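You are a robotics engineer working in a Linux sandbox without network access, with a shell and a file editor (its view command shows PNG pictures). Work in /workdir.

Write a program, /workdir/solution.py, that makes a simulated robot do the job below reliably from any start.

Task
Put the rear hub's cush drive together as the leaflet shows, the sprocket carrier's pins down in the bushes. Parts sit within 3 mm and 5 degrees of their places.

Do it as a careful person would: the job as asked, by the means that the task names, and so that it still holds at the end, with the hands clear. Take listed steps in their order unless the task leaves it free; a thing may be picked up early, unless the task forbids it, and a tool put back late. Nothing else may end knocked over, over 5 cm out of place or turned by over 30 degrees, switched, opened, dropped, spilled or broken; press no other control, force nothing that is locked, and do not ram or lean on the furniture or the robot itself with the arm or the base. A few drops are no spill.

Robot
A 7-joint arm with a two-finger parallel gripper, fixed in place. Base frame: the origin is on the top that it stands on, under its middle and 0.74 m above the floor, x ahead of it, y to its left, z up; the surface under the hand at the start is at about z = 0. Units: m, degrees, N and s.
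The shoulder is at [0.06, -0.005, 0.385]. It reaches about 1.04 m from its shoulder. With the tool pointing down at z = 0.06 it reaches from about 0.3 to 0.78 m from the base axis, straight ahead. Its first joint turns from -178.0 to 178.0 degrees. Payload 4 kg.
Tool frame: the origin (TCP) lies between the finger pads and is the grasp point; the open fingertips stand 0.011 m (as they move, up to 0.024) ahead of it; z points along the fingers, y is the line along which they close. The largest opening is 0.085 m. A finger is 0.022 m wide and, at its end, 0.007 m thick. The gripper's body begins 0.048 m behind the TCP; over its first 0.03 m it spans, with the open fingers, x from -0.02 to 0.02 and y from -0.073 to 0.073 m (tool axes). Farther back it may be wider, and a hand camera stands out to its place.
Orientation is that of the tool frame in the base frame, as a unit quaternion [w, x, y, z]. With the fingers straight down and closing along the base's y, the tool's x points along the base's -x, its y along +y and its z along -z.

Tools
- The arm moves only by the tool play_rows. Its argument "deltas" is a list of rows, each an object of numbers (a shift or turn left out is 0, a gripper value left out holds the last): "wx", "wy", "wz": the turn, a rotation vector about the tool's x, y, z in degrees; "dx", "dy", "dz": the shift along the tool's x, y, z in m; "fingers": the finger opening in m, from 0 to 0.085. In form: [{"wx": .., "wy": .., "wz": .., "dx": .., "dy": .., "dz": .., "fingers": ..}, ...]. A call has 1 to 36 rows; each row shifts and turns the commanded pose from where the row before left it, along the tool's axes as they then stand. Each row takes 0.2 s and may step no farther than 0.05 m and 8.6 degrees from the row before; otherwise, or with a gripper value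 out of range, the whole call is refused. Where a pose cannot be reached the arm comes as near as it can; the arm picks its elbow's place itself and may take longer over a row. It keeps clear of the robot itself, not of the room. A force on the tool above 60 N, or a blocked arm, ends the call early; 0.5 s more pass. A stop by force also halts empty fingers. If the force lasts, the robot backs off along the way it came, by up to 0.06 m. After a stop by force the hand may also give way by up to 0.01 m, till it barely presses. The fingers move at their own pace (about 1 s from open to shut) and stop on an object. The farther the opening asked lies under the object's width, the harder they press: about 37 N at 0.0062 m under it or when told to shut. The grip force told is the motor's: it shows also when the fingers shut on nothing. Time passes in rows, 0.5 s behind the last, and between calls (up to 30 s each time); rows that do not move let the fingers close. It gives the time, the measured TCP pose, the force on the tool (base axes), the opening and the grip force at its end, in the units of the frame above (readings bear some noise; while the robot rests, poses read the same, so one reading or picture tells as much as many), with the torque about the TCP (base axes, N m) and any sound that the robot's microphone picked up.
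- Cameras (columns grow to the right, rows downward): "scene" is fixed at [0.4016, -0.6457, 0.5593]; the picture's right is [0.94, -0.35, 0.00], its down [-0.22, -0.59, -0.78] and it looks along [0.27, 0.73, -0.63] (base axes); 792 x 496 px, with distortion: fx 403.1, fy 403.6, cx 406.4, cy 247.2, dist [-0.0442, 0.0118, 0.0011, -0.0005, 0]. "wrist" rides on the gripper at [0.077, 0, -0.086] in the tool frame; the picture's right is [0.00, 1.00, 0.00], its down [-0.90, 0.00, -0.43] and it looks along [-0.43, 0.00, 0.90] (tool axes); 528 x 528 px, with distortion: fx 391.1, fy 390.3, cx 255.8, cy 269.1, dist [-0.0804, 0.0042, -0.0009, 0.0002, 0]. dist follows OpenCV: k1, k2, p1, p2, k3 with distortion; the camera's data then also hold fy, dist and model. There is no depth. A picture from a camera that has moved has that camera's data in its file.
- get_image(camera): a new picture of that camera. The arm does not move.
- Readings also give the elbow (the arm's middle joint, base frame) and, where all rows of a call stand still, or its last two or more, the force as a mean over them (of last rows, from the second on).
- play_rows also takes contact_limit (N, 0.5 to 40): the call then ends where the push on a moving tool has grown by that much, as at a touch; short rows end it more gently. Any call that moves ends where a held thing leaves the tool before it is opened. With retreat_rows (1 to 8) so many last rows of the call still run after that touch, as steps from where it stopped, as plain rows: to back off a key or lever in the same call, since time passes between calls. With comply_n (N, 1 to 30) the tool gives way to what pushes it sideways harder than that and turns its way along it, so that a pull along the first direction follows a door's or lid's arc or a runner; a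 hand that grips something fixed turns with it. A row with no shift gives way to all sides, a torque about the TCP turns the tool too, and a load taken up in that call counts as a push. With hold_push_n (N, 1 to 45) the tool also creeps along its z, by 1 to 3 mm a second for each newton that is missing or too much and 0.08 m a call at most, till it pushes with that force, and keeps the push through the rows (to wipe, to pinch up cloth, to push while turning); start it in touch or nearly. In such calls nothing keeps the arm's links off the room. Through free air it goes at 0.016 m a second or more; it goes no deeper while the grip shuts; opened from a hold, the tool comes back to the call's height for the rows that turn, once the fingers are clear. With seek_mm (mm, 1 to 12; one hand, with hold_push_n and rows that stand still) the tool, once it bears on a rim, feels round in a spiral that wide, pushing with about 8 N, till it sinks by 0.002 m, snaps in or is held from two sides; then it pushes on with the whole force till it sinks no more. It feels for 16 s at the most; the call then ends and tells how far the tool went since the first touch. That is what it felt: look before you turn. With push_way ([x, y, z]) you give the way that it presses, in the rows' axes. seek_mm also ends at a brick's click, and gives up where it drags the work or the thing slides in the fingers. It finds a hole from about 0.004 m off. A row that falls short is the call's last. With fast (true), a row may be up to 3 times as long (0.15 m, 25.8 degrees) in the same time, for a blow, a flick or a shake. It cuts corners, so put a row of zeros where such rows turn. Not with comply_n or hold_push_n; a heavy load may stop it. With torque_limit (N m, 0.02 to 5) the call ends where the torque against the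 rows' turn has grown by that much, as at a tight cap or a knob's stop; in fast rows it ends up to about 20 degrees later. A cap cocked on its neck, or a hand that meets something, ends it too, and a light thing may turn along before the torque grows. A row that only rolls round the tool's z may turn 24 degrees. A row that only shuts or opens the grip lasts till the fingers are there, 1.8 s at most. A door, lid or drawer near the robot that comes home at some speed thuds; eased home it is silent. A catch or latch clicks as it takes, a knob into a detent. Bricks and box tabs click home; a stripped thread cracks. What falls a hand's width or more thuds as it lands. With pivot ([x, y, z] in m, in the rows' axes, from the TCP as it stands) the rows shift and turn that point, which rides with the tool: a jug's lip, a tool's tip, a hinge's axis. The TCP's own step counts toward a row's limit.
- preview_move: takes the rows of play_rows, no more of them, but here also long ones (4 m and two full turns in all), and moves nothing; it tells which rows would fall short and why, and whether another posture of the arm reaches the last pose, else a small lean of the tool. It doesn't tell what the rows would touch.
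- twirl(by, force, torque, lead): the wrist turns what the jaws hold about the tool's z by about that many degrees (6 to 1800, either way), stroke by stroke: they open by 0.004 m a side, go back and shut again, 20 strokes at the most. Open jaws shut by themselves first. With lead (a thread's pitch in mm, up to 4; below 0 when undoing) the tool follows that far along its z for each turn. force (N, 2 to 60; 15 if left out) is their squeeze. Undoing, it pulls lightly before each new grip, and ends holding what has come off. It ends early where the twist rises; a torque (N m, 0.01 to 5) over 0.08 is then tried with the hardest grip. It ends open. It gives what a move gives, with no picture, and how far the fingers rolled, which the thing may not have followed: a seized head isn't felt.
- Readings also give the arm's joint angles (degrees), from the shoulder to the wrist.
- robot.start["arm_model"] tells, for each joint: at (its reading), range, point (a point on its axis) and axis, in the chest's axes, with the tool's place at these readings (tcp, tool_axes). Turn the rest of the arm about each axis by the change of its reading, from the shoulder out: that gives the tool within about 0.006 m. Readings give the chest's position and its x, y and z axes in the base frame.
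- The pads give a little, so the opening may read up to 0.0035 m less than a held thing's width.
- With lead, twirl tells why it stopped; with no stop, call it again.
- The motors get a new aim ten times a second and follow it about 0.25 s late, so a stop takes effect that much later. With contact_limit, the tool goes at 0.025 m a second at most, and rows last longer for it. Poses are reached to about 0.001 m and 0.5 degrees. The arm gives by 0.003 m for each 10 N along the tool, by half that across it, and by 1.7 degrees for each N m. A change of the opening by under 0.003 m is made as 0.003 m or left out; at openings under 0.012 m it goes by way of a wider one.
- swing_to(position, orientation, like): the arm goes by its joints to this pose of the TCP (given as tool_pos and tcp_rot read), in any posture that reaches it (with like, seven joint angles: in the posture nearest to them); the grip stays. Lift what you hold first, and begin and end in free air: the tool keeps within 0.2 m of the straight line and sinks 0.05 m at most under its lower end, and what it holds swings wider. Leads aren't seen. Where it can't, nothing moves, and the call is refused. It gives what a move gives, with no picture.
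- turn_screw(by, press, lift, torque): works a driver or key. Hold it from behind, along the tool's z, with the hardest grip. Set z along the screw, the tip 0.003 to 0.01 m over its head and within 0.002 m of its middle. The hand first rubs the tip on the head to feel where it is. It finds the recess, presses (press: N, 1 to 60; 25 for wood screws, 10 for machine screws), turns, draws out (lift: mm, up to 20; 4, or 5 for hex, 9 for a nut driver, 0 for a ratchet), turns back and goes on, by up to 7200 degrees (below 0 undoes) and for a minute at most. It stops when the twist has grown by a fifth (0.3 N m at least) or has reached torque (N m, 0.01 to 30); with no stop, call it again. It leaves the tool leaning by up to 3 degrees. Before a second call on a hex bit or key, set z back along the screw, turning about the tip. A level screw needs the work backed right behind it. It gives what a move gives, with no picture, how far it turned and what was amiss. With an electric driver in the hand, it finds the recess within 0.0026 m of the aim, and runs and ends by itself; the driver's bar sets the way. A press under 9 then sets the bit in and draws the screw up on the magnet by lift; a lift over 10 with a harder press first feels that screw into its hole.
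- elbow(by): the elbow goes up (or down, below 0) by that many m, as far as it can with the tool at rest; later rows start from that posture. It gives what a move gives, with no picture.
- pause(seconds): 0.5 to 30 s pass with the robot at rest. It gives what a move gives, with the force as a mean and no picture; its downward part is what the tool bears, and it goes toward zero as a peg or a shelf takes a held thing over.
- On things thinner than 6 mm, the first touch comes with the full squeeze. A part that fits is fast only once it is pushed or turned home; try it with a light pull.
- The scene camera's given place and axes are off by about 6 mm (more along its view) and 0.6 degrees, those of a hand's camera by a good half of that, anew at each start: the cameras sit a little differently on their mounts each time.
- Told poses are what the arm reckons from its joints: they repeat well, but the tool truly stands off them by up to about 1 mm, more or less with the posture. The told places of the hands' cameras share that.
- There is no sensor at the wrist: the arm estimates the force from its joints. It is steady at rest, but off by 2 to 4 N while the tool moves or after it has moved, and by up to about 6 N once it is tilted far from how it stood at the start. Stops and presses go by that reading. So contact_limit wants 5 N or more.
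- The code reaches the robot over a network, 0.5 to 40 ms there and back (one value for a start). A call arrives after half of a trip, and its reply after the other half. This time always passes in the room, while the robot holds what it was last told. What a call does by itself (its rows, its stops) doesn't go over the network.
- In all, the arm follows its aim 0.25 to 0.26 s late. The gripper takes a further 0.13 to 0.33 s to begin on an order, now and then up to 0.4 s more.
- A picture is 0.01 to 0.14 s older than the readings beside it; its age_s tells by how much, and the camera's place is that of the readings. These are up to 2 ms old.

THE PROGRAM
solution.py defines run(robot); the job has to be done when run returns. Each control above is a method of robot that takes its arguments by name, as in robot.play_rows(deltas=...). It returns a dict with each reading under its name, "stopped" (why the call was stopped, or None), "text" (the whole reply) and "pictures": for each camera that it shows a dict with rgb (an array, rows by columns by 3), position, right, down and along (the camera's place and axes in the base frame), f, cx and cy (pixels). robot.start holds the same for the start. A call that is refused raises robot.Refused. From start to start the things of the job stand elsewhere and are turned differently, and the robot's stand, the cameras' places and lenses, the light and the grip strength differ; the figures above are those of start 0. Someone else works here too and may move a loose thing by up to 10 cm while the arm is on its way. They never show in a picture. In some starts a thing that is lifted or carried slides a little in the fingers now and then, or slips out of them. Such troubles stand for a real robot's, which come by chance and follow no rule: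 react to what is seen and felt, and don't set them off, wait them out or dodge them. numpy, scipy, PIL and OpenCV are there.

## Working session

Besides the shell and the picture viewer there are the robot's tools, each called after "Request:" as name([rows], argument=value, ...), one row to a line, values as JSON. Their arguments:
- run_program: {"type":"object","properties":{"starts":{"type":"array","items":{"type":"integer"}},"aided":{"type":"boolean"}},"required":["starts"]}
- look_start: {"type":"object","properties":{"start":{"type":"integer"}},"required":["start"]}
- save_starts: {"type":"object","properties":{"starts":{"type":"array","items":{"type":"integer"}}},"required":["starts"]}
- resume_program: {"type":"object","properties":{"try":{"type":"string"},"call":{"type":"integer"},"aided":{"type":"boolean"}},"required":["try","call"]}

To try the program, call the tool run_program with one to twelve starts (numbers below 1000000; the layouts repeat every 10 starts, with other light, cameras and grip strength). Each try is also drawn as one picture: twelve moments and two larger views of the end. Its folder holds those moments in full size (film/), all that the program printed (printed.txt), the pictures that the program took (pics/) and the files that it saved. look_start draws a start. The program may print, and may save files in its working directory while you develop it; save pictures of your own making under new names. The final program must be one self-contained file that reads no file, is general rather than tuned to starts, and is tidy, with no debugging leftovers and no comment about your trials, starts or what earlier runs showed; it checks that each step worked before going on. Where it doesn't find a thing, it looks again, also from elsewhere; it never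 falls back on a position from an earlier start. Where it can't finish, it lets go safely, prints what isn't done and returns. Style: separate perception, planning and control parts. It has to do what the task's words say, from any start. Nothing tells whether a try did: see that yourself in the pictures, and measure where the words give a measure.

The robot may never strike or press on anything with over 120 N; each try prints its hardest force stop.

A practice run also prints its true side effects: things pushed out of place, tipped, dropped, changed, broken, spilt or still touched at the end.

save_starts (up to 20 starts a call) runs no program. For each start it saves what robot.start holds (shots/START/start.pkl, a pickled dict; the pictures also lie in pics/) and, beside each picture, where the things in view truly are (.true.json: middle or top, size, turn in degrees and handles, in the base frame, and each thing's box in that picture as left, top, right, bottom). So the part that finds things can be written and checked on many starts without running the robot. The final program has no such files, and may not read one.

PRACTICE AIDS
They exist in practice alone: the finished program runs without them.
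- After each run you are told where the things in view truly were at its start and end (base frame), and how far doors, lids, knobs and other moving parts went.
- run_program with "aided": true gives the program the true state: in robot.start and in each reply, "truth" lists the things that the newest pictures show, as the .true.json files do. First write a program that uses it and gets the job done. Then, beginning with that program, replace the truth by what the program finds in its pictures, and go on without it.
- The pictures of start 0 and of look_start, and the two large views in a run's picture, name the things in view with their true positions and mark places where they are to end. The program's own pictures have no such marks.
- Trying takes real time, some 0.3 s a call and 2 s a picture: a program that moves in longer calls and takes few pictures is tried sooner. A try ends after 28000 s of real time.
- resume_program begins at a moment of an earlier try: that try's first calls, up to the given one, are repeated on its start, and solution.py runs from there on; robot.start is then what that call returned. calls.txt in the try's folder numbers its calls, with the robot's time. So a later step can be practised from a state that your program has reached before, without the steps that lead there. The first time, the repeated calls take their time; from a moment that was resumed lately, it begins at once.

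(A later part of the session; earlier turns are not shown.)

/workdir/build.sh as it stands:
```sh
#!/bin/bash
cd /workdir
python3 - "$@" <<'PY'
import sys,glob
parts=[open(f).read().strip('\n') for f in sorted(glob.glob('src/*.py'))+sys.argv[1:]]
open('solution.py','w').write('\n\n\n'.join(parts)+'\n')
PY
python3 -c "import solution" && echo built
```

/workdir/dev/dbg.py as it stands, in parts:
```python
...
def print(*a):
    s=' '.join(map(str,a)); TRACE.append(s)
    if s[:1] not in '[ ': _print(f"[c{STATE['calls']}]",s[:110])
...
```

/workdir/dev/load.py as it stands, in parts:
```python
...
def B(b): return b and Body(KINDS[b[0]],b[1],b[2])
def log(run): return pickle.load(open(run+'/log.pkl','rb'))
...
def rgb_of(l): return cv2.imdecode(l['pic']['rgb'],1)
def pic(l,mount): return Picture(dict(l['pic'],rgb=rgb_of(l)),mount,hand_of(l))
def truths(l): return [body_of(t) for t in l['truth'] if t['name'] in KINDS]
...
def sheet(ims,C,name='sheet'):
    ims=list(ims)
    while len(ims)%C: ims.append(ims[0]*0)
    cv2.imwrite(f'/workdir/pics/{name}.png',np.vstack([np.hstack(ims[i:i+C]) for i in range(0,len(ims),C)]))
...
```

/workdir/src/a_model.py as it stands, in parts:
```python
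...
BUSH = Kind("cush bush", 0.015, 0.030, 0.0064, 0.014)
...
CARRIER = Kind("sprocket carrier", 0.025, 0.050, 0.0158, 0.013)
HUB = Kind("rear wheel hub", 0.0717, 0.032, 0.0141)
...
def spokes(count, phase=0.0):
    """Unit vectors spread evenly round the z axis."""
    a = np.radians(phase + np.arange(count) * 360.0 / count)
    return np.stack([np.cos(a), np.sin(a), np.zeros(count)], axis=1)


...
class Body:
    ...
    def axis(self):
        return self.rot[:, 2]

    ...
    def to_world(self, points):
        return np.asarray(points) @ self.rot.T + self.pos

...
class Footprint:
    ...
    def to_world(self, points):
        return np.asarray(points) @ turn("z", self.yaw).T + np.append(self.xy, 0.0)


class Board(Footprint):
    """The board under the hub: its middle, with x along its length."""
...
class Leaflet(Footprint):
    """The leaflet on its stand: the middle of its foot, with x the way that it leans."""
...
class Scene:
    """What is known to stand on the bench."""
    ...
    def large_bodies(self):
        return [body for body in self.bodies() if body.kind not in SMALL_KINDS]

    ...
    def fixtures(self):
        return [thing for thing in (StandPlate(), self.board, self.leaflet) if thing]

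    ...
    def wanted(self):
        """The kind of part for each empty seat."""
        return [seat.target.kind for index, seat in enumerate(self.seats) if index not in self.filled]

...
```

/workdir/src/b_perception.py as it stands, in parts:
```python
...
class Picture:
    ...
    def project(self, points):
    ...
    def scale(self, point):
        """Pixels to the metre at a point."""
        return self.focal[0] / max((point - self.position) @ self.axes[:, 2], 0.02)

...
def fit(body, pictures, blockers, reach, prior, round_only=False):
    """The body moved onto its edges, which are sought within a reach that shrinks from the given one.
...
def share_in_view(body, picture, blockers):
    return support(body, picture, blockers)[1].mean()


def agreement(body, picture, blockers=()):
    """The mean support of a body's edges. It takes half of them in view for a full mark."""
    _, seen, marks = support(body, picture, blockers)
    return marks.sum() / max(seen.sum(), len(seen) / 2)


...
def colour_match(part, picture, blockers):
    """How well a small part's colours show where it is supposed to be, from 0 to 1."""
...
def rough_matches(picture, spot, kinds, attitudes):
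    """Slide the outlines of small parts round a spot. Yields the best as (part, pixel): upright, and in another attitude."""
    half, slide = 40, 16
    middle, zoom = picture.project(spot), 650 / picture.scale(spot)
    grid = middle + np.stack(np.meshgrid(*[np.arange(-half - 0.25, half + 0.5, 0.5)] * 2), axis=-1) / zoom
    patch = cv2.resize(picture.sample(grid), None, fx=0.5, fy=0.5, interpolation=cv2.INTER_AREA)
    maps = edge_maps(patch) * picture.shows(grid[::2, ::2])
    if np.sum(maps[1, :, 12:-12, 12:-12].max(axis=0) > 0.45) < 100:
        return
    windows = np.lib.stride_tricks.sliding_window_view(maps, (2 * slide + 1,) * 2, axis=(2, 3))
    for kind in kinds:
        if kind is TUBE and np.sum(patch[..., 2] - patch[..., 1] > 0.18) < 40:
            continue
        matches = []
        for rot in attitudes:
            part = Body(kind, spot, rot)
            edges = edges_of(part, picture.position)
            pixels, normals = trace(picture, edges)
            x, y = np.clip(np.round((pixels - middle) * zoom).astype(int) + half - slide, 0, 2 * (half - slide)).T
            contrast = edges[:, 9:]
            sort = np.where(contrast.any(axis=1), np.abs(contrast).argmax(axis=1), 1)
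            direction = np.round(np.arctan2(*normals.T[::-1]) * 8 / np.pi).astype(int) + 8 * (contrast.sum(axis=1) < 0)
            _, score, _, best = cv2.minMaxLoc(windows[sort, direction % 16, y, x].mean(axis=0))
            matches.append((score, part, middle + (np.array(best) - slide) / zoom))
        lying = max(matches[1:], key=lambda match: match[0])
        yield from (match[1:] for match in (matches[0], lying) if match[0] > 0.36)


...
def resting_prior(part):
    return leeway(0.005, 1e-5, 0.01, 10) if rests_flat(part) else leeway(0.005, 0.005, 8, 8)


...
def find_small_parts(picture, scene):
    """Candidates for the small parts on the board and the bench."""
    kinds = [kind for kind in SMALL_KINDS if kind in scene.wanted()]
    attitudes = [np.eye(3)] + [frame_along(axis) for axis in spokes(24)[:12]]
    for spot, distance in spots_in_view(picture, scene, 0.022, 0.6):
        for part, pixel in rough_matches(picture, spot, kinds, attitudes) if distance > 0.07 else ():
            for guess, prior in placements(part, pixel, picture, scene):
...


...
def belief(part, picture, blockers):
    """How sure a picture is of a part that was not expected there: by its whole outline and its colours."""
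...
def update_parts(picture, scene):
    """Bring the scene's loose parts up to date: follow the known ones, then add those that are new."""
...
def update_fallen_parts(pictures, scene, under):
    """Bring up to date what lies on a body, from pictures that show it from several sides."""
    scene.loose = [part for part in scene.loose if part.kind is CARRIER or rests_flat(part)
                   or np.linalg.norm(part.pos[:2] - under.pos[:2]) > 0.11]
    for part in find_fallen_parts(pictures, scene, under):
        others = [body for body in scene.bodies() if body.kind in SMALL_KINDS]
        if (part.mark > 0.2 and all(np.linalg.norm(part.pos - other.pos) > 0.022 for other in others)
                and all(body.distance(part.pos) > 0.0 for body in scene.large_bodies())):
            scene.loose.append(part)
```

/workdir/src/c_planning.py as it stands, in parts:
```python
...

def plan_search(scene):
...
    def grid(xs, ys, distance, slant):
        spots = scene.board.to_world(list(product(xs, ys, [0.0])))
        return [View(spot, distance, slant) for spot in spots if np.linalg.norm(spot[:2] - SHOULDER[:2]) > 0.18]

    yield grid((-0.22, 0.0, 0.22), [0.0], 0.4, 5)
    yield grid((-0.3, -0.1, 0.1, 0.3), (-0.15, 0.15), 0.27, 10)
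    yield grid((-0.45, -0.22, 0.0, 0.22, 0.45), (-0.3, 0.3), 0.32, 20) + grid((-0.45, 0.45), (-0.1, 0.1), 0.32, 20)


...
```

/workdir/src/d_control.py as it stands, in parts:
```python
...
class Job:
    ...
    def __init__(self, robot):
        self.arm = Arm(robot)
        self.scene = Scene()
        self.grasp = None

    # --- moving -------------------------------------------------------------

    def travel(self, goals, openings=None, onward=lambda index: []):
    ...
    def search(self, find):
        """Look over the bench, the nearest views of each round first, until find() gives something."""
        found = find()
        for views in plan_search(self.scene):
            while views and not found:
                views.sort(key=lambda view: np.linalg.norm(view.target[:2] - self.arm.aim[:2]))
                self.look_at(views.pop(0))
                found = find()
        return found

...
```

View /workdir/pics/sheet.png

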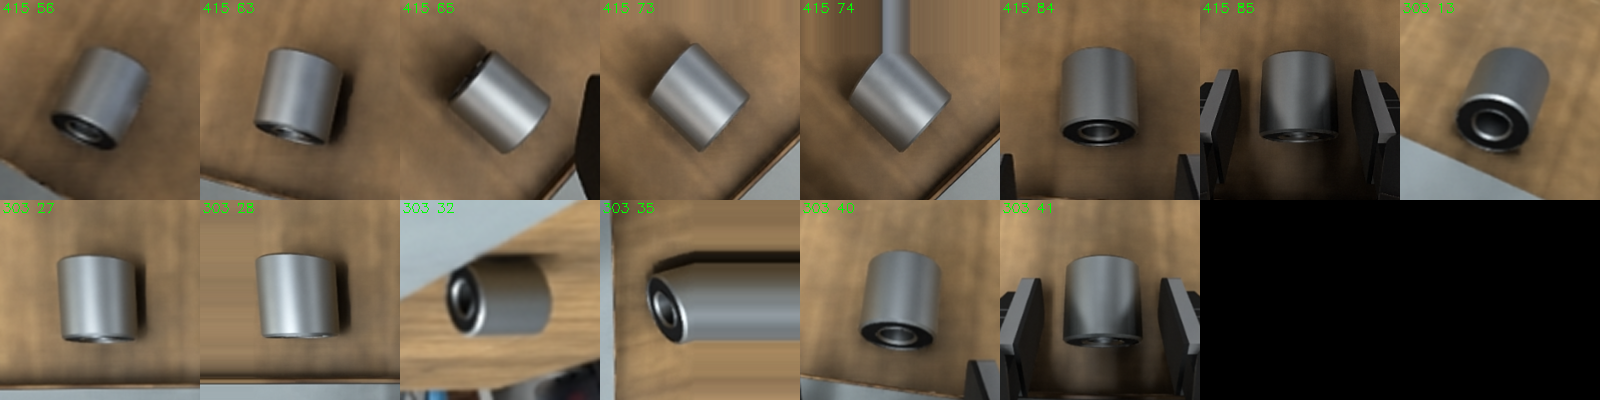

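```bash
cd /workdir && cat > dev/bench.py <<'E'
exec(open('/workdir/dev/load.py').read())
import os; cv2.setNumThreads(1)
def sc(l,last):
    s=Scene(); s.hub=B(last['hub']); s.board=Board(*last['board']); s.leaflet=last['leaflet'] and Leaflet(*last['leaflet']); s.filled=set(l['filled']); return s
out=[]; t0=time.process_time(); n=0
for r in sorted(x[:-8] for x in glob.glob('/workdir/runs/01[235]_*/log.pkl'))[int(sys.argv[1])::2]:
    L=log(r); m=L[-1]['mount']
    for i,l in enumerate(L):
        if l['held'] or l['pos'][2]<.09 or 'confirm' in l['tag'] or 'insert' in l['tag'] or 'inspect' in l['tag'] or 7 in l['filled']: continue
        if '015' in r and i%2: continue
        p=pic(l,m); s=sc(l,L[-1]); T=[t for t in truths(l) if t.kind is not HUB]
        update_parts(p,s); n+=1
        same=lambda c,b:c.kind is b.kind and np.linalg.norm(c.pos-b.pos)<.009 and abs(c.axis@b.axis)>.9
        for t in T:
            if t.kind not in s.wanted() or t.pos[2]>.0385 or (t.kind is not CARRIER and t.pos[2]>.033): continue
            d=np.linalg.norm(t.pos-p.position)
            if d<.47 and share_in_view(t,p,s.fixtures()+[s.hub]+[x for x in T if x is not t])>.88:
                c=[c for c in s.loose if same(c,t)]; out.append(('T',r[-12:],i,t.kind.name[:5],t.tilt>45,d,c[0].mark if c else 0,t.pos))
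        for c in s.loose:
            if not any(same(c,t) for t in T): out.append(('F',r[-12:],i,c.kind.name[:5],c.tilt,np.linalg.norm(c.pos-p.position),c.mark,c.pos,min([np.linalg.norm(t.pos-c.pos) for t in T]+[1])))
pickle.dump((out,n,time.process_time()-t0),open(f'/tmp/bench{sys.argv[1]}.pkl','wb'))
E
cat > dev/bench.sh <<'E'
cd /workdir; export OMP_NUM_THREADS=1 OPENBLAS_NUM_THREADS=1
python3 dev/bench.py 0 & python3 dev/bench.py 1; wait
python3 - <<'P'
import pickle,numpy as np
R=[pickle.load(open(f'/tmp/bench{i}.pkl','rb')) for i in (0,1)]; O=R[0][0]+R[1][0]; n=R[0][1]+R[1][1]; print(n,'pics',round((R[0][2]+R[1][2])/n,2),'s each')
for k in sorted({(o[3],o[4]) for o in O if o[0]=='T'}):
    v=[o for o in O if o[0]=='T' and (o[3],o[4])==k]; print(k,len(v),'recall',round(np.mean([o[6]>0 for o in v]),2),'near',round(np.mean([o[6]>0 for o in v if o[5]<.33]),2),'median mark',round(np.median([o[6] for o in v]),2))
F=[o for o in O if o[0]=='F']; print('false',len(F),'of them far from any part',sum(o[8]>.06 for o in F))
for o in sorted(F,key=lambda o:-o[6])[:12]: print('  ',o[1],o[2],o[3],round(o[4]),round(o[5],2),round(o[6],2),(o[7]*1e3).round(),round(o[8]*1e3))
P
E
bash dev/bench.sh
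```

```text
Still running in the background as job /tmp/bash_jobs.1000/7138119a4bcb (pid 4151).
```

```bash
cat /tmp/bash_jobs.1000/7138119a4bcb/std*
```

```text
470 pics 1.78 s each
('black', np.False_) 78 recall 0.99 near 0.98 median mark 0.63
('black', np.True_) 9 recall 1.0 near 1.0 median mark 0.58
('brass', np.False_) 38 recall 1.0 near 1.0 median mark 0.53
('brass', np.True_) 18 recall 1.0 near 1.0 median mark 0.38
('cush ', np.False_) 241 recall 1.0 near 0.99 median mark 0.62
('cush ', np.True_) 59 recall 0.76 near 0.75 median mark 0.42
('sproc', np.False_) 49 recall 1.0 near 1.0 median mark 0.48
false 29 of them far from any part 0
   013_start304 16 cush  90 0.35 0.48 [134. 526.  27.] 30
   012_start208 2 black 84 0.6 0.46 [348. 338.  26.] 13
   012_start203 17 cush  90 0.25 0.4 [122. 553.  15.] 3
   015_start417 10 cush  90 0.4 0.38 [253. 815.  15.] 6
   013_start301 6 black 90 0.28 0.35 [340. 581.  28.] 6
   012_start203 1 brass 74 0.59 0.34 [450. 382.  24.] 13
   013_start303 1 brass 74 0.59 0.33 [450. 378.  24.] 12
   013_start307 9 cush  90 0.41 0.32 [253. 814.  15.] 5
   013_start301 3 black 90 0.31 0.31 [339. 581.  27.] 5
   013_start304 11 black 90 0.28 0.3 [335. 429.  28.] 3
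   012_start200 3 cush  90 0.42 0.3 [124. 650.  27.] 7
   012_start203 7 brass 80 0.39 0.3 [450. 381.  24.] 13
```

```bash
cd /workdir && python3 - <<'E'
s=open('src/b_perception.py').read()
a='''        lying = max(matches[1:], key=lambda match: match[0])
        yield from (match[1:] for match in (matches[0], lying) if match[0] > 0.36)
'''
b='''        upright, others = matches[0], sorted(matches[1:], key=lambda match: -match[0])
        crosswise = next(match for match in others if abs(match[1].axis @ others[0][1].axis) < 0.6)
        yield from (match[1:] for match in (upright, others[0], crosswise) if match[0] > 0.36)
'''
assert a in s; s=s.replace(a,b)
a='''    """Slide the outlines of small parts round a spot. Yields the best as (part, pixel): upright, and in another attitude."""'''
b='''    """Slide the outlines of small parts round a spot. Yields (part, pixel) for the best: upright, tipped, tipped crosswise."""'''
assert a in s; s=s.replace(a,b)
s=s.replace("if (part.mark > 0.2 and all(","if (part.mark > 0.29 and all(")
open('src/b_perception.py','w').write(s)
E
timeout 570 bash dev/bench.sh
```

```text
(no output)
```

```bash
cd /workdir && sleep 100; pkill -f bench.py; sed -i "s/if '015' in r and i%2: continue/if '015' in r and i%4 or i%2 and not any(t['tilt']>45 for t in l['truth'] if 'bush' in t['name'] and t['tilt']<135 and t['centre'][2]<.03): continue/" dev/bench.py; bash dev/bench.sh > /tmp/bench.out 2>&1; cat /tmp/bench.out
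```

```text
Still running in the background as job /tmp/bash_jobs.1000/4b185e5cd9aa (pid 4315).
```

```bash
cat /tmp/bench.out
```

```text
384 pics 2.0 s each
('black', np.False_) 63 recall 0.98 near 0.98 median mark 0.63
('black', np.True_) 6 recall 1.0 near 1.0 median mark 0.57
('brass', np.False_) 30 recall 1.0 near 1.0 median mark 0.52
('brass', np.True_) 18 recall 1.0 near 1.0 median mark 0.38
('cush ', np.False_) 207 recall 1.0 near 0.99 median mark 0.62
('cush ', np.True_) 58 recall 0.84 near 0.75 median mark 0.43
('sproc', np.False_) 37 recall 1.0 near 1.0 median mark 0.48
false 40 of them far from any part 0
   013_start304 16 cush  90 0.35 0.48 [134. 526.  27.] 30
   012_start208 2 black 90 0.61 0.47 [348. 340.  15.] 8
   012_start203 17 cush  90 0.25 0.41 [122. 553.  15.] 3
   013_start301 6 black 90 0.28 0.35 [340. 581.  28.] 6
   012_start203 1 brass 74 0.59 0.34 [450. 382.  24.] 13
   013_start303 1 brass 74 0.59 0.33 [450. 378.  24.] 12
   012_start203 5 cush  90 0.3 0.32 [383. 374.  27.] 3
   013_start301 3 black 90 0.31 0.31 [339. 581.  27.] 5
   013_start304 11 black 90 0.28 0.3 [335. 429.  28.] 3
   012_start203 7 brass 80 0.39 0.3 [450. 381.  24.] 13
   012_start203 146 cush  90 0.28 0.29 [382. 374.  27.] 3
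   012_start203 69 cush  90 0.31 0.29 [381. 375.  27.] 3
```

```bash
cd /workdir && cat > /tmp/t29.py <<'E'
exec(open('/workdir/dev/load.py').read())
O=sum([pickle.load(open(f'/tmp/bench{i}.pkl','rb'))[0] for i in (0,1)],[])
def sc(l,last):
    s=Scene(); s.hub=B(last['hub']); s.board=Board(*last['board']); s.leaflet=last['leaflet'] and Leaflet(*last['leaflet']); s.filled=set(l['filled']); return s
ims=[]
for o in O:
    if o[0]=='T' and o[3]=='cush ' and o[4] and o[6]==0:
        L=log('/workdir/runs/'+o[1]); l=L[o[2]]; p=pic(l,L[-1]['mount']); s=sc(l,L[-1]); t=min(truths(l),key=lambda b:np.linalg.norm(b.pos-o[7])); blk=s.fixtures()+s.large_bodies()
        g=fit(t,[p],s.large_bodies(),.003,resting_prior(t))
        C=[c for c in find_small_parts(p,s) if np.linalg.norm(p.project(c.pos)-p.project(t.pos))<.012*p.scale(t.pos)]; C=sorted([(agreement(c,p,blk),belief(c,p,blk),c) for c in C],key=lambda x:-x[0])
        print(o[1][-3:],o[2],(t.pos*1e3).round(),f"d {o[5]:.2f} agr {agreement(g,p,blk):.2f} col {colour_match(g,p,blk):.2f} bel {belief(g,p,blk):.2f}",[(round(float(a),2),round(float(b),2),c.kind.name[:4],((c.pos-g.pos)*1e3).round().tolist(),round(np.degrees(np.arccos(min(1,abs(c.axis@g.axis)))))) for a,b,c in C[:3]])
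        u=p.project(t.pos); h=int(.04*p.scale(t.pos)); im=cv2.resize(cv2.getRectSubPix(np.ascontiguousarray(rgb_of(l)[...,::-1]),(2*h,2*h),tuple(u)),(160,160),interpolation=cv2.INTER_CUBIC); cv2.putText(im,f"{o[1][-3:]} {o[2]}",(2,12),0,.45,(0,255,0)); ims.append(im)
sheet(ims,9)
E
python3 /tmp/t29.py
```

```text
203 17 [123. 550.  15.] d 0.25 agr 0.44 col 1.00 bel 0.44 [(0.41, 0.41, 'cush', [-1.0, 1.0, -0.0], 90), (0.4, 0.4, 'cush', [-1.0, 1.0, -0.0], 90), (0.34, 0.07, 'cush', [0.0, 3.0, 0.0], 2)]
203 23 [308. 753.  15.] d 0.29 agr 0.46 col 1.00 bel 0.46 [(0.32, 0.0, 'cush', [6.0, 0.0, -0.0], 5), (0.27, 0.0, 'cush', [6.0, -1.0, -0.0], 0), (0.2, 0.0, 'blac', [6.0, 1.0, 0.0], 2)]
203 38 [308. 753.  15.] d 0.28 agr 0.46 col 1.00 bel 0.46 [(0.43, 0.07, 'cush', [-0.0, 0.0, -0.0], 2), (0.17, 0.15, 'cush', [0.0, -1.0, -0.0], 86), (0.16, 0.0, 'blac', [-4.0, 1.0, 0.0], 1)]
203 51 [308. 753.  15.] d 0.28 agr 0.38 col 1.00 bel 0.21 [(0.38, 0.21, 'cush', [0.0, 0.0, 0.0], 0), (0.38, 0.2, 'cush', [0.0, 0.0, 0.0], 0), (0.35, 0.17, 'cush', [1.0, -0.0, -0.0], 88)]
304 30 [345. 755.  15.] d 0.21 agr 0.33 col 1.00 bel 0.01 [(0.33, 0.02, 'cush', [0.0, -0.0, -0.0], 0), (0.33, 0.01, 'cush', [0.0, 0.0, 0.0], 0), (0.14, 0.05, 'cush', [1.0, 0.0, 0.0], 89)]
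309 20 [244. 807.  15.] d 0.22 agr 0.56 col 1.00 bel 0.56 [(0.29, 0.0, 'cush', [4.0, -1.0, -0.0], 0), (0.17, 0.0, 'blac', [-1.0, 1.0, 0.0], 85), (0.13, 0.12, 'cush', [3.0, 3.0, -0.0], 89)]
303 27 [308. 753.  15.] d 0.21 agr 0.48 col 1.00 bel 0.48 [(0.38, 0.0, 'cush', [4.0, -0.0, -0.0], 2), (0.38, 0.0, 'cush', [4.0, -0.0, -0.0], 2), (0.23, 0.1, 'cush', [2.0, 1.0, -0.0], 85)]
305 33 [306. 759.  15.] d 0.21 agr 0.39 col 1.00 bel 0.01 [(0.39, 0.01, 'cush', [-0.0, -0.0, 0.0], 0), (0.39, 0.0, 'cush', [-0.0, -0.0, 0.0], 0), (0.16, 0.09, 'cush', [2.0, 0.0, 0.0], 88)]
305 36 [306. 759.  15.] d 0.20 agr 0.40 col 1.00 bel 0.00 [(0.4, 0.0, 'cush', [0.0, 0.0, 0.0], 0), (0.4, 0.0, 'cush', [-0.0, 0.0, 0.0], 0), (0.12, 0.0, 'blac', [4.0, 3.0, 0.0], 85)]
```

```bash
cd /workdir && python3 - <<'E'
def sub(s,a,b,n=1):
    assert s.count(a)==n,(a,s.count(a)); return s.replace(a,b)
s=open('src/b_perception.py').read()
s=sub(s,'''                yield fit(guess, [picture], scene.large_bodies(), 0.003, prior)
''','''                seen = fit(guess, [picture], scene.large_bodies(), 0.003, prior)
                yield seen
                if seen.kind is BUSH and seen.tilt > 45 and agreement(seen, picture) > 0.24:
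                    # a shadow or a gleam along its side may have been taken for its outline
                    for aside in (0.005, -0.005):
                        yield fit(replace(seen, pos=seen.pos + aside * seen.rot[:, 1]), [picture], [], 0.002, prior)
''')
open('src/b_perception.py','w').write(s)
s=open('src/c_planning.py').read()
s=sub(s,'''def plan_search(scene):
    """Rounds of views: over the board, along its edges, then farther out."""
    def grid(xs, ys, distance, slant):
        spots = scene.board.to_world(list(product(xs, ys, [0.0])))
''','''def plan_search(scene, attempt):
    """Rounds of views: over the board, along its edges, then farther out. Each attempt looks from other places."""
    def grid(xs, ys, distance, slant):
        spots = scene.board.to_world(list(product(xs, ys, [0.0]))) + 0.06 * min(attempt, 1) * spokes(1, 140 * attempt)
''')
open('src/c_planning.py','w').write(s)
s=open('src/d_control.py').read()
s=sub(s,'''        self.grasp = None

    # --- moving''','''        self.grasp = None
        self.vain_searches = 0

    # --- moving''')
s=sub(s,"plan_search(self.scene):","plan_search(self.scene, self.vain_searches):")
s=sub(s,'''                found = find()
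        return found''','''                found = find()
        self.vain_searches += not found
        return found''')
open('src/d_control.py','w').write(s)
E
python3 /tmp/t29.py | cut -c1-130; sed -n 1,30p /tmp/t20.py; python3 /tmp/t20.py 2>&1 | tail -30 | cut -c1-200
```

```text
203 17 [123. 550.  15.] d 0.25 agr 0.44 col 1.00 bel 0.44 [(0.44, 0.44, 'cush', [-0.0, 0.0, 0.0], 0), (0.41, 0.41, 'cush', [-1.0, 
203 23 [308. 753.  15.] d 0.29 agr 0.46 col 1.00 bel 0.46 [(0.46, 0.46, 'cush', [0.0, 0.0, 0.0], 0), (0.43, 0.43, 'cush', [0.0, 0.
203 38 [308. 753.  15.] d 0.28 agr 0.46 col 1.00 bel 0.46 [(0.43, 0.07, 'cush', [-0.0, 0.0, -0.0], 2), (0.31, 0.0, 'cush', [-4.0, 
203 51 [308. 753.  15.] d 0.28 agr 0.38 col 1.00 bel 0.21 [(0.38, 0.21, 'cush', [0.0, 0.0, 0.0], 0), (0.38, 0.2, 'cush', [0.0, 0.0
304 30 [345. 755.  15.] d 0.21 agr 0.33 col 1.00 bel 0.01 [(0.33, 0.02, 'cush', [0.0, -0.0, -0.0], 0), (0.33, 0.01, 'cush', [0.0, 
309 20 [244. 807.  15.] d 0.22 agr 0.56 col 1.00 bel 0.56 [(0.57, 0.57, 'cush', [-0.0, -0.0, 0.0], 0), (0.29, 0.0, 'cush', [4.0, -
303 27 [308. 753.  15.] d 0.21 agr 0.48 col 1.00 bel 0.48 [(0.48, 0.48, 'cush', [-0.0, -0.0, 0.0], 0), (0.48, 0.48, 'cush', [-0.0,
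305 33 [306. 759.  15.] d 0.21 agr 0.39 col 1.00 bel 0.01 [(0.39, 0.01, 'cush', [-0.0, -0.0, 0.0], 0), (0.39, 0.0, 'cush', [-0.0, 
305 36 [306. 759.  15.] d 0.20 agr 0.40 col 1.00 bel 0.00 [(0.4, 0.0, 'cush', [0.0, 0.0, 0.0], 0), (0.4, 0.0, 'cush', [-0.0, 0.0, 
exec(open('/workdir/dev/load.py').read())
lay=json.load(open('/workdir/dev/layouts.json'))
for n in range(int(sys.argv[1]),10,2):
    T=lay[n]; s=Scene(); bs=[body_of(t) for t in T if t['name'] in KINDS]
    s.hub=[b for b in bs if b.kind is HUB][0]; s.loose=[b for b in bs if b.kind is not HUB]
    bd=[t for t in T if 'board' in t['name']][0]; s.board=Board(np.array(bd['centre'][:2]),90); lf=[t for t in T if 'leaflet' in t['name']][0]
    s.leaflet=Leaflet(np.array(lf['centre'][:2])-[.094,0],lf['yaw']+90)
    start=np.r_[s.hub.pos[:2],.15,azimuth(s.hub.pos)-180,0,0]
    for k,seat in enumerate(s.seats):
        t0=time.time(); part,purpose=plan_pick(s,seat.target.kind,start); t1=time.time()-t0
        g=plan_grasps(s,part,purpose,start)[0]
        if part.tilt>30 or g.cost>1.5:
            o=plan_grasps(s,part,'shift' if purpose!='shift' else 'stand',start)
            print(n,part.kind.name[:6],part.pos,purpose,'cost %.1f'%g.cost,g.pose[3:].round(),'other %.1f'%(o[0].cost if o else 99),o and o[0].pose[3:].round(),'%.1fs'%t1)
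        s.loose.remove(part); s.filled.add(k)
Traceback (most recent call last):
  File "/tmp/t20.py", line 3, in <module>
    for n in range(int(sys.argv[1]),10,2):
                       ~~~~~~~~^^^
IndexError: list index out of range
```

```bash
cd /workdir && (python3 /tmp/t20.py 0 & python3 /tmp/t20.py 1; wait) 2>&1 | sort | cut -c1-200; ./build.sh dev/dbg.py
```

```text
1 cush b [0.465 0.703 0.015] stand cost 2.8 [-178.    0.  -52.] other 2.8 [-178.   -6.  -45.] 0.9s
2 cush b [0.057 0.529 0.015] stand cost 1.5 [ 3.  0. 38.] other 0.2 [-177.    0.   -0.] 0.4s
2 cush b [0.066 0.696 0.015] stand cost 2.8 [ 1.  6. 32.] other 0.5 [-179.    0.    0.] 0.3s
2 cush b [0.419 0.704 0.015] stand cost 2.7 [-183.   -6.  -46.] other 2.0 [-183.   -6.  -30.] 0.6s
3 brass  [0.454 0.377 0.013] shift cost 0.2 [-180.    0.  -15.] other 8.4 [ 0. 12. 32.] 1.0s
3 cush b [0.123 0.55  0.015] stand cost 1.4 [-180.    0.   38.] other 0.2 [-180.    0.   -0.] 0.2s
3 cush b [0.308 0.753 0.015] stand cost 2.0 [-89.   0. -46.] other 0.1 [-89.  -0. -30.] 0.1s
4 cush b [0.345 0.755 0.015] stand cost 1.6 [-87.   0. -52.] other 0.1 [-87.  -0. -30.] 0.1s
5 cush b [0.306 0.759 0.015] stand cost 1.9 [-87.   0. -52.] other 0.1 [-87.  -0. -30.] 0.1s
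6 cush b [0.124 0.654 0.015] stand cost 1.5 [-1.  0. 38.] other 0.2 [-181.    0.   -0.] 0.2s
7 cush b [0.254 0.809 0.015] stand cost 1.9 [-93.   0. -46.] other 0.1 [-93.   0. -30.] 0.1s
8 black  [0.354 0.335 0.015] stand cost 3.1 [-1.  0. 32.] other 0.8 [-181.    0.  -15.] 1.2s
8 brass  [0.354 0.614 0.013] stand cost 1.6 [-0.  0. 32.] other 0.3 [-180.    0.  -15.] 0.4s
8 cush b [0.019 0.692 0.015] stand cost 2.4 [-182.    0.   38.] other 0.4 [-182.    0.   15.] 0.1s
9 black  [0.454 0.307 0.015] stand cost 2.9 [-1.  0. 38.] other 0.6 [-181.    0.  -15.] 0.7s
9 cush b [0.244 0.807 0.015] stand cost 2.0 [-94.   0. -46.] other 0.1 [-94.   0. -30.] 0.1s
9 cush b [0.319 0.765 0.027] fit cost 2.1 [-105.   -0.  -24.] other 0.2 [-105.    0.  -30.] 0.1s
built
```

Request:
run_program(starts=[520,521,522,523,524,525,526,527,528,529], aided=true)

```text
start 520: the program ran to its end; ended at 373 s after 209 calls; force stops 0; side effects: none; picture: runs/016_start520/film.png
truly, at the start (base frame, m): brass distance tube middle [0.349, 0.428, 0.031], turned -15.0 degrees; cush bush middle [0.292, 0.606, 0.027], turned -107.0 degrees; cush bush middle [0.12, 0.656, 0.027], turned 82.0 degrees; cush bush middle [0.238, 0.651, 0.027], turned 81.0 degrees; cush bush middle [0.148, 0.516, 0.027], turned 43.0 degrees; cush bush middle [0.354, 0.597, 0.027], turned -16.0 degrees; sprocket carrier middle [0.287, 0.148, 0.037], turned -171.0 degrees; black axle spacer middle [0.336, 0.476, 0.03], turned -90.0 degrees; rear wheel hub middle [0.205, 0.38, 0.028], turned -90.0 degrees
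truly, at the end (base frame, m): brass distance tube middle [0.205, 0.38, 0.043], turned -11.0 degrees; sprocket carrier middle [0.206, 0.38, 0.061], turned -162.0 degrees; black axle spacer middle [0.206, 0.381, 0.08], turned -90.0 degrees; rear wheel hub middle [0.205, 0.38, 0.028], turned -90.0 degrees; rear hub board middle [0.24, 0.38, 0.006], turned -90.0 degrees; cush drive leaflet middle [0.513, 0.372, 0.133], turned -91.0 degrees
[c96] Looking again: the arm stopped short (stopped in row 18: the held thing left the tool; the commanded pose is n
[c209] The cush drive is together.
[c209] real 611 cpu 71 pictures 53

start 521: the program ran to its end; ended at 330 s after 192 calls; force stops 0; side effects: none; picture: runs/016_start521/film.png
truly, at the start (base frame, m): brass distance tube middle [0.402, 0.596, 0.031], turned -109.0 degrees; cush bush middle [0.224, 0.635, 0.027], turned -112.0 degrees; cush bush middle [0.465, 0.703, 0.015], turned -88.0 degrees; cush bush middle [0.211, 0.704, 0.027], turned -132.0 degrees; cush bush middle [0.176, 0.565, 0.027], turned 112.0 degrees; cush bush middle [0.365, 0.64, 0.027], turned -90.0 degrees; sprocket carrier middle [0.315, 0.209, 0.037], turned -172.0 degrees; black axle spacer middle [0.336, 0.578, 0.03], turned -8.0 degrees; cush drive leaflet middle [0.56, 0.456, 0.133], turned -89.0 degrees; rear hub board middle [0.29, 0.43, 0.006], turned -90.0 degrees; rear wheel hub middle [0.255, 0.43, 0.028], turned -90.0 degrees; orange t-shirt middle [0.353, -0.102, 0.035], its own corners (two of the hem, then the upper outer ends) [[0.348, -0.183, 0.002], [0.33, -0.107, 0.001], [0.451, -0.086, 0.001], [0.28, -0.163, 0.003]], the middle of its top edge [0.406, -0.01, 0.002], 17% lying open
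truly, at the end (base frame, m): brass distance tube middle [0.255, 0.43, 0.043], turned -110.0 degrees; cush bush middle [0.302, 0.43, 0.039], turned 142.0 degrees; sprocket carrier middle [0.254, 0.43, 0.061], turned -162.0 degrees; black axle spacer middle [0.254, 0.43, 0.08], turned -8.0 degrees; rear wheel hub middle [0.255, 0.43, 0.028], turned -90.0 degrees; rear hub board middle [0.29, 0.43, 0.006], turned -90.0 degrees; cush drive leaflet middle [0.56, 0.456, 0.133], turned -89.0 degrees
[c192] The cush drive is together.
[c192] real 567 cpu 57 pictures 50

start 522: the program ran to its end; ended at 409 s after 230 calls; force stops 0; side effects: none; picture: runs/016_start522/film.png
truly, at the start (base frame, m): brass distance tube middle [0.382, 0.534, 0.031], turned 87.0 degrees; cush bush middle [0.057, 0.529, 0.015], turned 93.0 degrees; cush bush middle [0.066, 0.696, 0.015], turned -89.0 degrees; cush bush middle [0.419, 0.704, 0.015], turned 87.0 degrees; cush bush middle [0.192, 0.59, 0.027], turned 101.0 degrees; cush bush middle [0.263, 0.651, 0.027], turned 27.0 degrees; sprocket carrier middle [0.24, 0.23, 0.037], turned -90.0 degrees; black axle spacer middle [0.366, 0.285, 0.03], turned -126.0 degrees; rear wheel hub middle [0.205, 0.43, 0.028], turned -90.0 degrees; rear hub board middle [0.24, 0.43, 0.006], turned -90.0 degrees; cush drive leaflet middle [0.513, 0.42, 0.133], turned -90.0 degrees
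truly, at the end (base frame, m): brass distance tube middle [0.205, 0.43, 0.043], turned 87.0 degrees; sprocket carrier middle [0.205, 0.43, 0.061], turned -90.0 degrees; black axle spacer middle [0.205, 0.431, 0.08], turned -128.0 degrees; rear wheel hub middle [0.205, 0.43, 0.028], turned -90.0 degrees; rear hub board middle [0.24, 0.43, 0.006], turned -90.0 degrees; cush drive leaflet middle [0.513, 0.42, 0.133], turned -90.0 degrees
[c208] Looking again: the arm stopped short (stopped in row 4: the held thing left the tool; the commanded pose is no
[c230] The cush drive is together.
[c230] real 654 cpu 69 pictures 56

start 523: the program ran to its end; ended at 436 s after 241 calls; force stops 0; side effects: none; picture: runs/016_start523/film.png
truly, at the start (base frame, m): brass distance tube middle [0.454, 0.377, 0.013], turned 90.0 degrees; cush bush middle [0.308, 0.753, 0.015], turned -179.0 degrees; cush bush middle [0.191, 0.604, 0.027], turned -117.0 degrees; cush bush middle [0.377, 0.692, 0.027], turned 123.0 degrees; cush bush middle [0.123, 0.55, 0.015], turned 90.0 degrees; cush bush middle [0.365, 0.64, 0.027], turned -90.0 degrees; sprocket carrier middle [0.377, 0.191, 0.037], turned 177.0 degrees; black axle spacer middle [0.382, 0.373, 0.03], turned 25.0 degrees; orange t-shirt middle [0.353, -0.102, 0.035], its own corners (two of the hem, then the upper outer ends) [[0.348, -0.183, 0.002], [0.33, -0.107, 0.001], [0.451, -0.086, 0.001], [0.28, -0.163, 0.003]], the middle of its top edge [0.406, -0.01, 0.002], 17% lying open; cush drive leaflet middle [0.57, 0.43, 0.133], turned -90.0 degrees
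truly, at the end (base frame, m): brass distance tube middle [0.255, 0.43, 0.043], turned -56.0 degrees; sprocket carrier middle [0.255, 0.431, 0.061], turned -162.0 degrees; black axle spacer middle [0.256, 0.43, 0.08], turned 24.0 degrees; rear wheel hub middle [0.255, 0.43, 0.028], turned -90.0 degrees; rear hub board middle [0.29, 0.43, 0.006], turned -90.0 degrees; cush drive leaflet middle [0.57, 0.43, 0.133], turned -90.0 degrees
[c241] The cush drive is together.
[c241] real 676 cpu 68 pictures 58

start 524: the program ran to its end; ended at 357 s after 202 calls; force stops 0; side effects: none; picture: runs/016_start524/film.png
truly, at the start (base frame, m): brass distance tube middle [0.379, 0.557, 0.031], turned 23.0 degrees; cush bush middle [0.127, 0.555, 0.027], turned -5.0 degrees; cush bush middle [0.152, 0.717, 0.027], turned -65.0 degrees; cush bush middle [0.278, 0.694, 0.027], turned 38.0 degrees; cush bush middle [0.345, 0.755, 0.015], turned 3.0 degrees; cush bush middle [0.358, 0.651, 0.027], turned 167.0 degrees; sprocket carrier middle [0.291, 0.168, 0.037], turned -107.0 degrees; black axle spacer middle [0.335, 0.429, 0.03], turned 63.0 degrees; rear wheel hub middle [0.205, 0.43, 0.028], turned -90.0 degrees
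truly, at the end (base frame, m): brass distance tube middle [0.205, 0.43, 0.043], turned 21.0 degrees; sprocket carrier middle [0.204, 0.43, 0.061], turned -90.0 degrees; black axle spacer middle [0.204, 0.43, 0.08], turned 64.0 degrees; rear wheel hub middle [0.205, 0.43, 0.028], turned -90.0 degrees; rear hub board middle [0.24, 0.43, 0.006], turned -90.0 degrees; cush drive leaflet middle [0.512, 0.428, 0.133], turned -90.0 degrees
[c109] Looking again: the arm stopped short (stopped in row 10: the held thing left the tool; the commanded pose is n
[c202] The cush drive is together.
[c202] real 565 cpu 56 pictures 49

start 525: the program ran to its end; ended at 349 s after 194 calls; force stops 0; side effects: none; picture: runs/016_start525/film.png
truly, at the start (base frame, m): brass distance tube middle [0.371, 0.343, 0.031], turned -37.0 degrees; cush bush middle [0.242, 0.575, 0.027], turned 162.0 degrees; cush bush middle [0.145, 0.566, 0.027], turned 149.0 degrees; cush bush middle [0.235, 0.702, 0.027], turned 93.0 degrees; cush bush middle [0.306, 0.759, 0.015], turned -177.0 degrees; cush bush middle [0.292, 0.647, 0.027], turned 66.0 degrees; sprocket carrier middle [0.24, 0.23, 0.037], turned -90.0 degrees; black axle spacer middle [0.38, 0.617, 0.03], turned -45.0 degrees; rear wheel hub middle [0.205, 0.43, 0.028], turned -90.0 degrees; rear hub board middle [0.24, 0.43, 0.006], turned -90.0 degrees; cush drive leaflet middle [0.517, 0.43, 0.133], turned -90.0 degrees
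truly, at the end (base frame, m): brass distance tube middle [0.205, 0.43, 0.043], turned -36.0 degrees; cush bush middle [0.219, 0.385, 0.039], turned -102.0 degrees; sprocket carrier middle [0.205, 0.431, 0.061], turned -90.0 degrees; black axle spacer middle [0.205, 0.431, 0.08], turned -45.0 degrees; rear wheel hub middle [0.205, 0.43, 0.028], turned -90.0 degrees; rear hub board middle [0.24, 0.43, 0.006], turned -90.0 degrees; cush drive leaflet middle [0.517, 0.43, 0.133], turned -90.0 degrees
[c194] The cush drive is together.
[c194] real 602 cpu 66 pictures 48

start 526: the program ran to its end; ended at 324 s after 183 calls; force stops 0; side effects: none; picture: runs/016_start526/film.png
truly, at the start (base frame, m): brass distance tube middle [0.379, 0.323, 0.031], turned -134.0 degrees; cush bush middle [0.165, 0.521, 0.027], turned -126.0 degrees; cush bush middle [0.124, 0.654, 0.015], turned 89.0 degrees; cush bush middle [0.228, 0.642, 0.027], turned -9.0 degrees; cush bush middle [0.325, 0.607, 0.027], turned 107.0 degrees; cush bush middle [0.316, 0.522, 0.027], turned 106.0 degrees; sprocket carrier middle [0.29, 0.18, 0.037], turned -90.0 degrees; black axle spacer middle [0.416, 0.389, 0.03], turned 141.0 degrees; rear wheel hub middle [0.255, 0.38, 0.028], turned -90.0 degrees
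truly, at the end (base frame, m): brass distance tube middle [0.255, 0.38, 0.043], turned -134.0 degrees; sprocket carrier middle [0.256, 0.38, 0.061], turned -90.0 degrees; black axle spacer middle [0.256, 0.38, 0.08], turned 142.0 degrees; rear wheel hub middle [0.255, 0.38, 0.028], turned -90.0 degrees; rear hub board middle [0.29, 0.38, 0.006], turned -90.0 degrees; cush drive leaflet middle [0.564, 0.389, 0.133], turned -89.0 degrees
[c183] The cush drive is together.
[c183] real 541 cpu 60 pictures 47

start 527: the program ran to its end; ended at 322 s after 185 calls; force stops 0; side effects: none; picture: runs/016_start527/film.png
truly, at the start (base frame, m): brass distance tube middle [0.311, 0.344, 0.031], turned 32.0 degrees; cush bush middle [0.189, 0.709, 0.027], turned 78.0 degrees; cush bush middle [0.088, 0.695, 0.027], turned 150.0 degrees; cush bush middle [0.158, 0.602, 0.027], turned -178.0 degrees; cush bush middle [0.254, 0.809, 0.015], turned -3.0 degrees; cush bush middle [0.265, 0.69, 0.027], turned -90.0 degrees; sprocket carrier middle [0.19, 0.28, 0.037], turned -90.0 degrees; black axle spacer middle [0.316, 0.452, 0.03], turned -80.0 degrees; cush drive leaflet middle [0.459, 0.507, 0.133], turned -91.0 degrees; rear wheel hub middle [0.155, 0.48, 0.028], turned -90.0 degrees; rear hub board middle [0.19, 0.48, 0.006], turned -90.0 degrees
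truly, at the end (base frame, m): brass distance tube middle [0.155, 0.48, 0.043], turned 32.0 degrees; sprocket carrier middle [0.156, 0.48, 0.061], turned -90.0 degrees; black axle spacer middle [0.156, 0.48, 0.08], turned -82.0 degrees; rear wheel hub middle [0.155, 0.48, 0.028], turned -90.0 degrees; rear hub board middle [0.19, 0.48, 0.006], turned -90.0 degrees; cush drive leaflet middle [0.459, 0.507, 0.133], turned -91.0 degrees
[c185] The cush drive is together.
[c185] real 582 cpu 57 pictures 48

start 528: the program ran to its end; ended at 442 s after 242 calls; force stops 0; side effects: none; picture: runs/016_start528/film.png
truly, at the start (base frame, m): brass distance tube middle [0.354, 0.614, 0.013], turned 90.0 degrees; cush bush middle [0.019, 0.692, 0.015], turned 88.0 degrees; cush bush middle [0.182, 0.567, 0.027], turned -54.0 degrees; cush bush middle [0.121, 0.71, 0.027], turned -111.0 degrees; cush bush middle [0.114, 0.601, 0.027], turned -24.0 degrees; cush bush middle [0.265, 0.64, 0.027], turned -90.0 degrees; sprocket carrier middle [0.242, 0.151, 0.036], turned 106.0 degrees; black axle spacer middle [0.354, 0.335, 0.015], turned 89.0 degrees; cush drive leaflet middle [0.472, 0.43, 0.133], turned -90.0 degrees; rear wheel hub middle [0.155, 0.43, 0.028], turned -90.0 degrees; rear hub board middle [0.19, 0.43, 0.006], turned -90.0 degrees
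truly, at the end (base frame, m): brass distance tube middle [0.155, 0.43, 0.043], turned 67.0 degrees; cush bush middle [0.202, 0.43, 0.039], turned -53.0 degrees; sprocket carrier middle [0.154, 0.43, 0.061], turned 126.0 degrees; black axle spacer middle [0.154, 0.431, 0.08], turned -53.0 degrees; rear wheel hub middle [0.155, 0.43, 0.028], turned -90.0 degrees; rear hub board middle [0.19, 0.43, 0.006], turned -90.0 degrees; cush drive leaflet middle [0.472, 0.43, 0.133], turned -90.0 degrees
[c35] Looking again: the brass distance tube is not as it was seen.
[c136] Looking again: the cush bush is not between the fingers.
[c242] The cush drive is together.
[c242] real 703 cpu 79 pictures 60

start 529: the program ran to its end; ended at 456 s after 261 calls; force stops 0; side effects: none; picture: runs/016_start529/film.png
truly, at the start (base frame, m): brass distance tube middle [0.422, 0.539, 0.031], turned 18.0 degrees; cush bush middle [0.244, 0.807, 0.015], turned -4.0 degrees; cush bush middle [0.167, 0.609, 0.027], turned 119.0 degrees; cush bush middle [0.319, 0.765, 0.027], turned 177.0 degrees; cush bush middle [0.151, 0.723, 0.027], turned -162.0 degrees; cush bush middle [0.314, 0.69, 0.027], turned -103.0 degrees; sprocket carrier middle [0.29, 0.28, 0.037], turned -90.0 degrees; black axle spacer middle [0.454, 0.307, 0.015], turned 89.0 degrees
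truly, at the end (base frame, m): brass distance tube middle [0.255, 0.48, 0.043], turned 19.0 degrees; sprocket carrier middle [0.256, 0.48, 0.061], turned -90.0 degrees; black axle spacer middle [0.256, 0.48, 0.08], turned -20.0 degrees; rear wheel hub middle [0.255, 0.48, 0.028], turned -90.0 degrees; rear hub board middle [0.29, 0.48, 0.006], turned -90.0 degrees; cush drive leaflet middle [0.571, 0.48, 0.133], turned -90.0 degrees
[c56] Looking again: the arm stopped short (stopped in row 5: the held thing left the tool; the commanded pose is no
[c100] Looking again: the cush bush is not between the fingers.
[c151] Looking again: the cush bush is not down in its seat.
[c261] The cush drive is together.
[c261] real 716 cpu 86 pictures 67
```

```bash
cd /workdir && ls && wc -l src/*.py && cat build.sh && ls runs | tail -30
```

```text
backup
build.sh
dev
pics
runs
shots
solution.py
src
start0
  301 src/a_model.py
  683 src/b_perception.py
  376 src/c_planning.py
  480 src/d_control.py
 1840 total
#!/bin/bash
cd /workdir
python3 - "$@" <<'PY'
import sys,glob
parts=[open(f).read().strip('\n') for f in sorted(glob.glob('src/*.py'))+sys.argv[1:]]
open('solution.py','w').write('\n\n\n'.join(parts)+'\n')
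PY
python3 -c "import solution" && echo built
011_start108
011_start109
012_start200
012_start202
012_start203
012_start208
013_start301
013_start303
013_start304
013_start305
013_start306
013_start307
013_start309
014_start400
014_start406
014_start407
015_start410
015_start415
015_start416
015_start417
016_start520
016_start521
016_start522
016_start523
016_start524
016_start525
016_start526
016_start527
016_start528
016_start529
```

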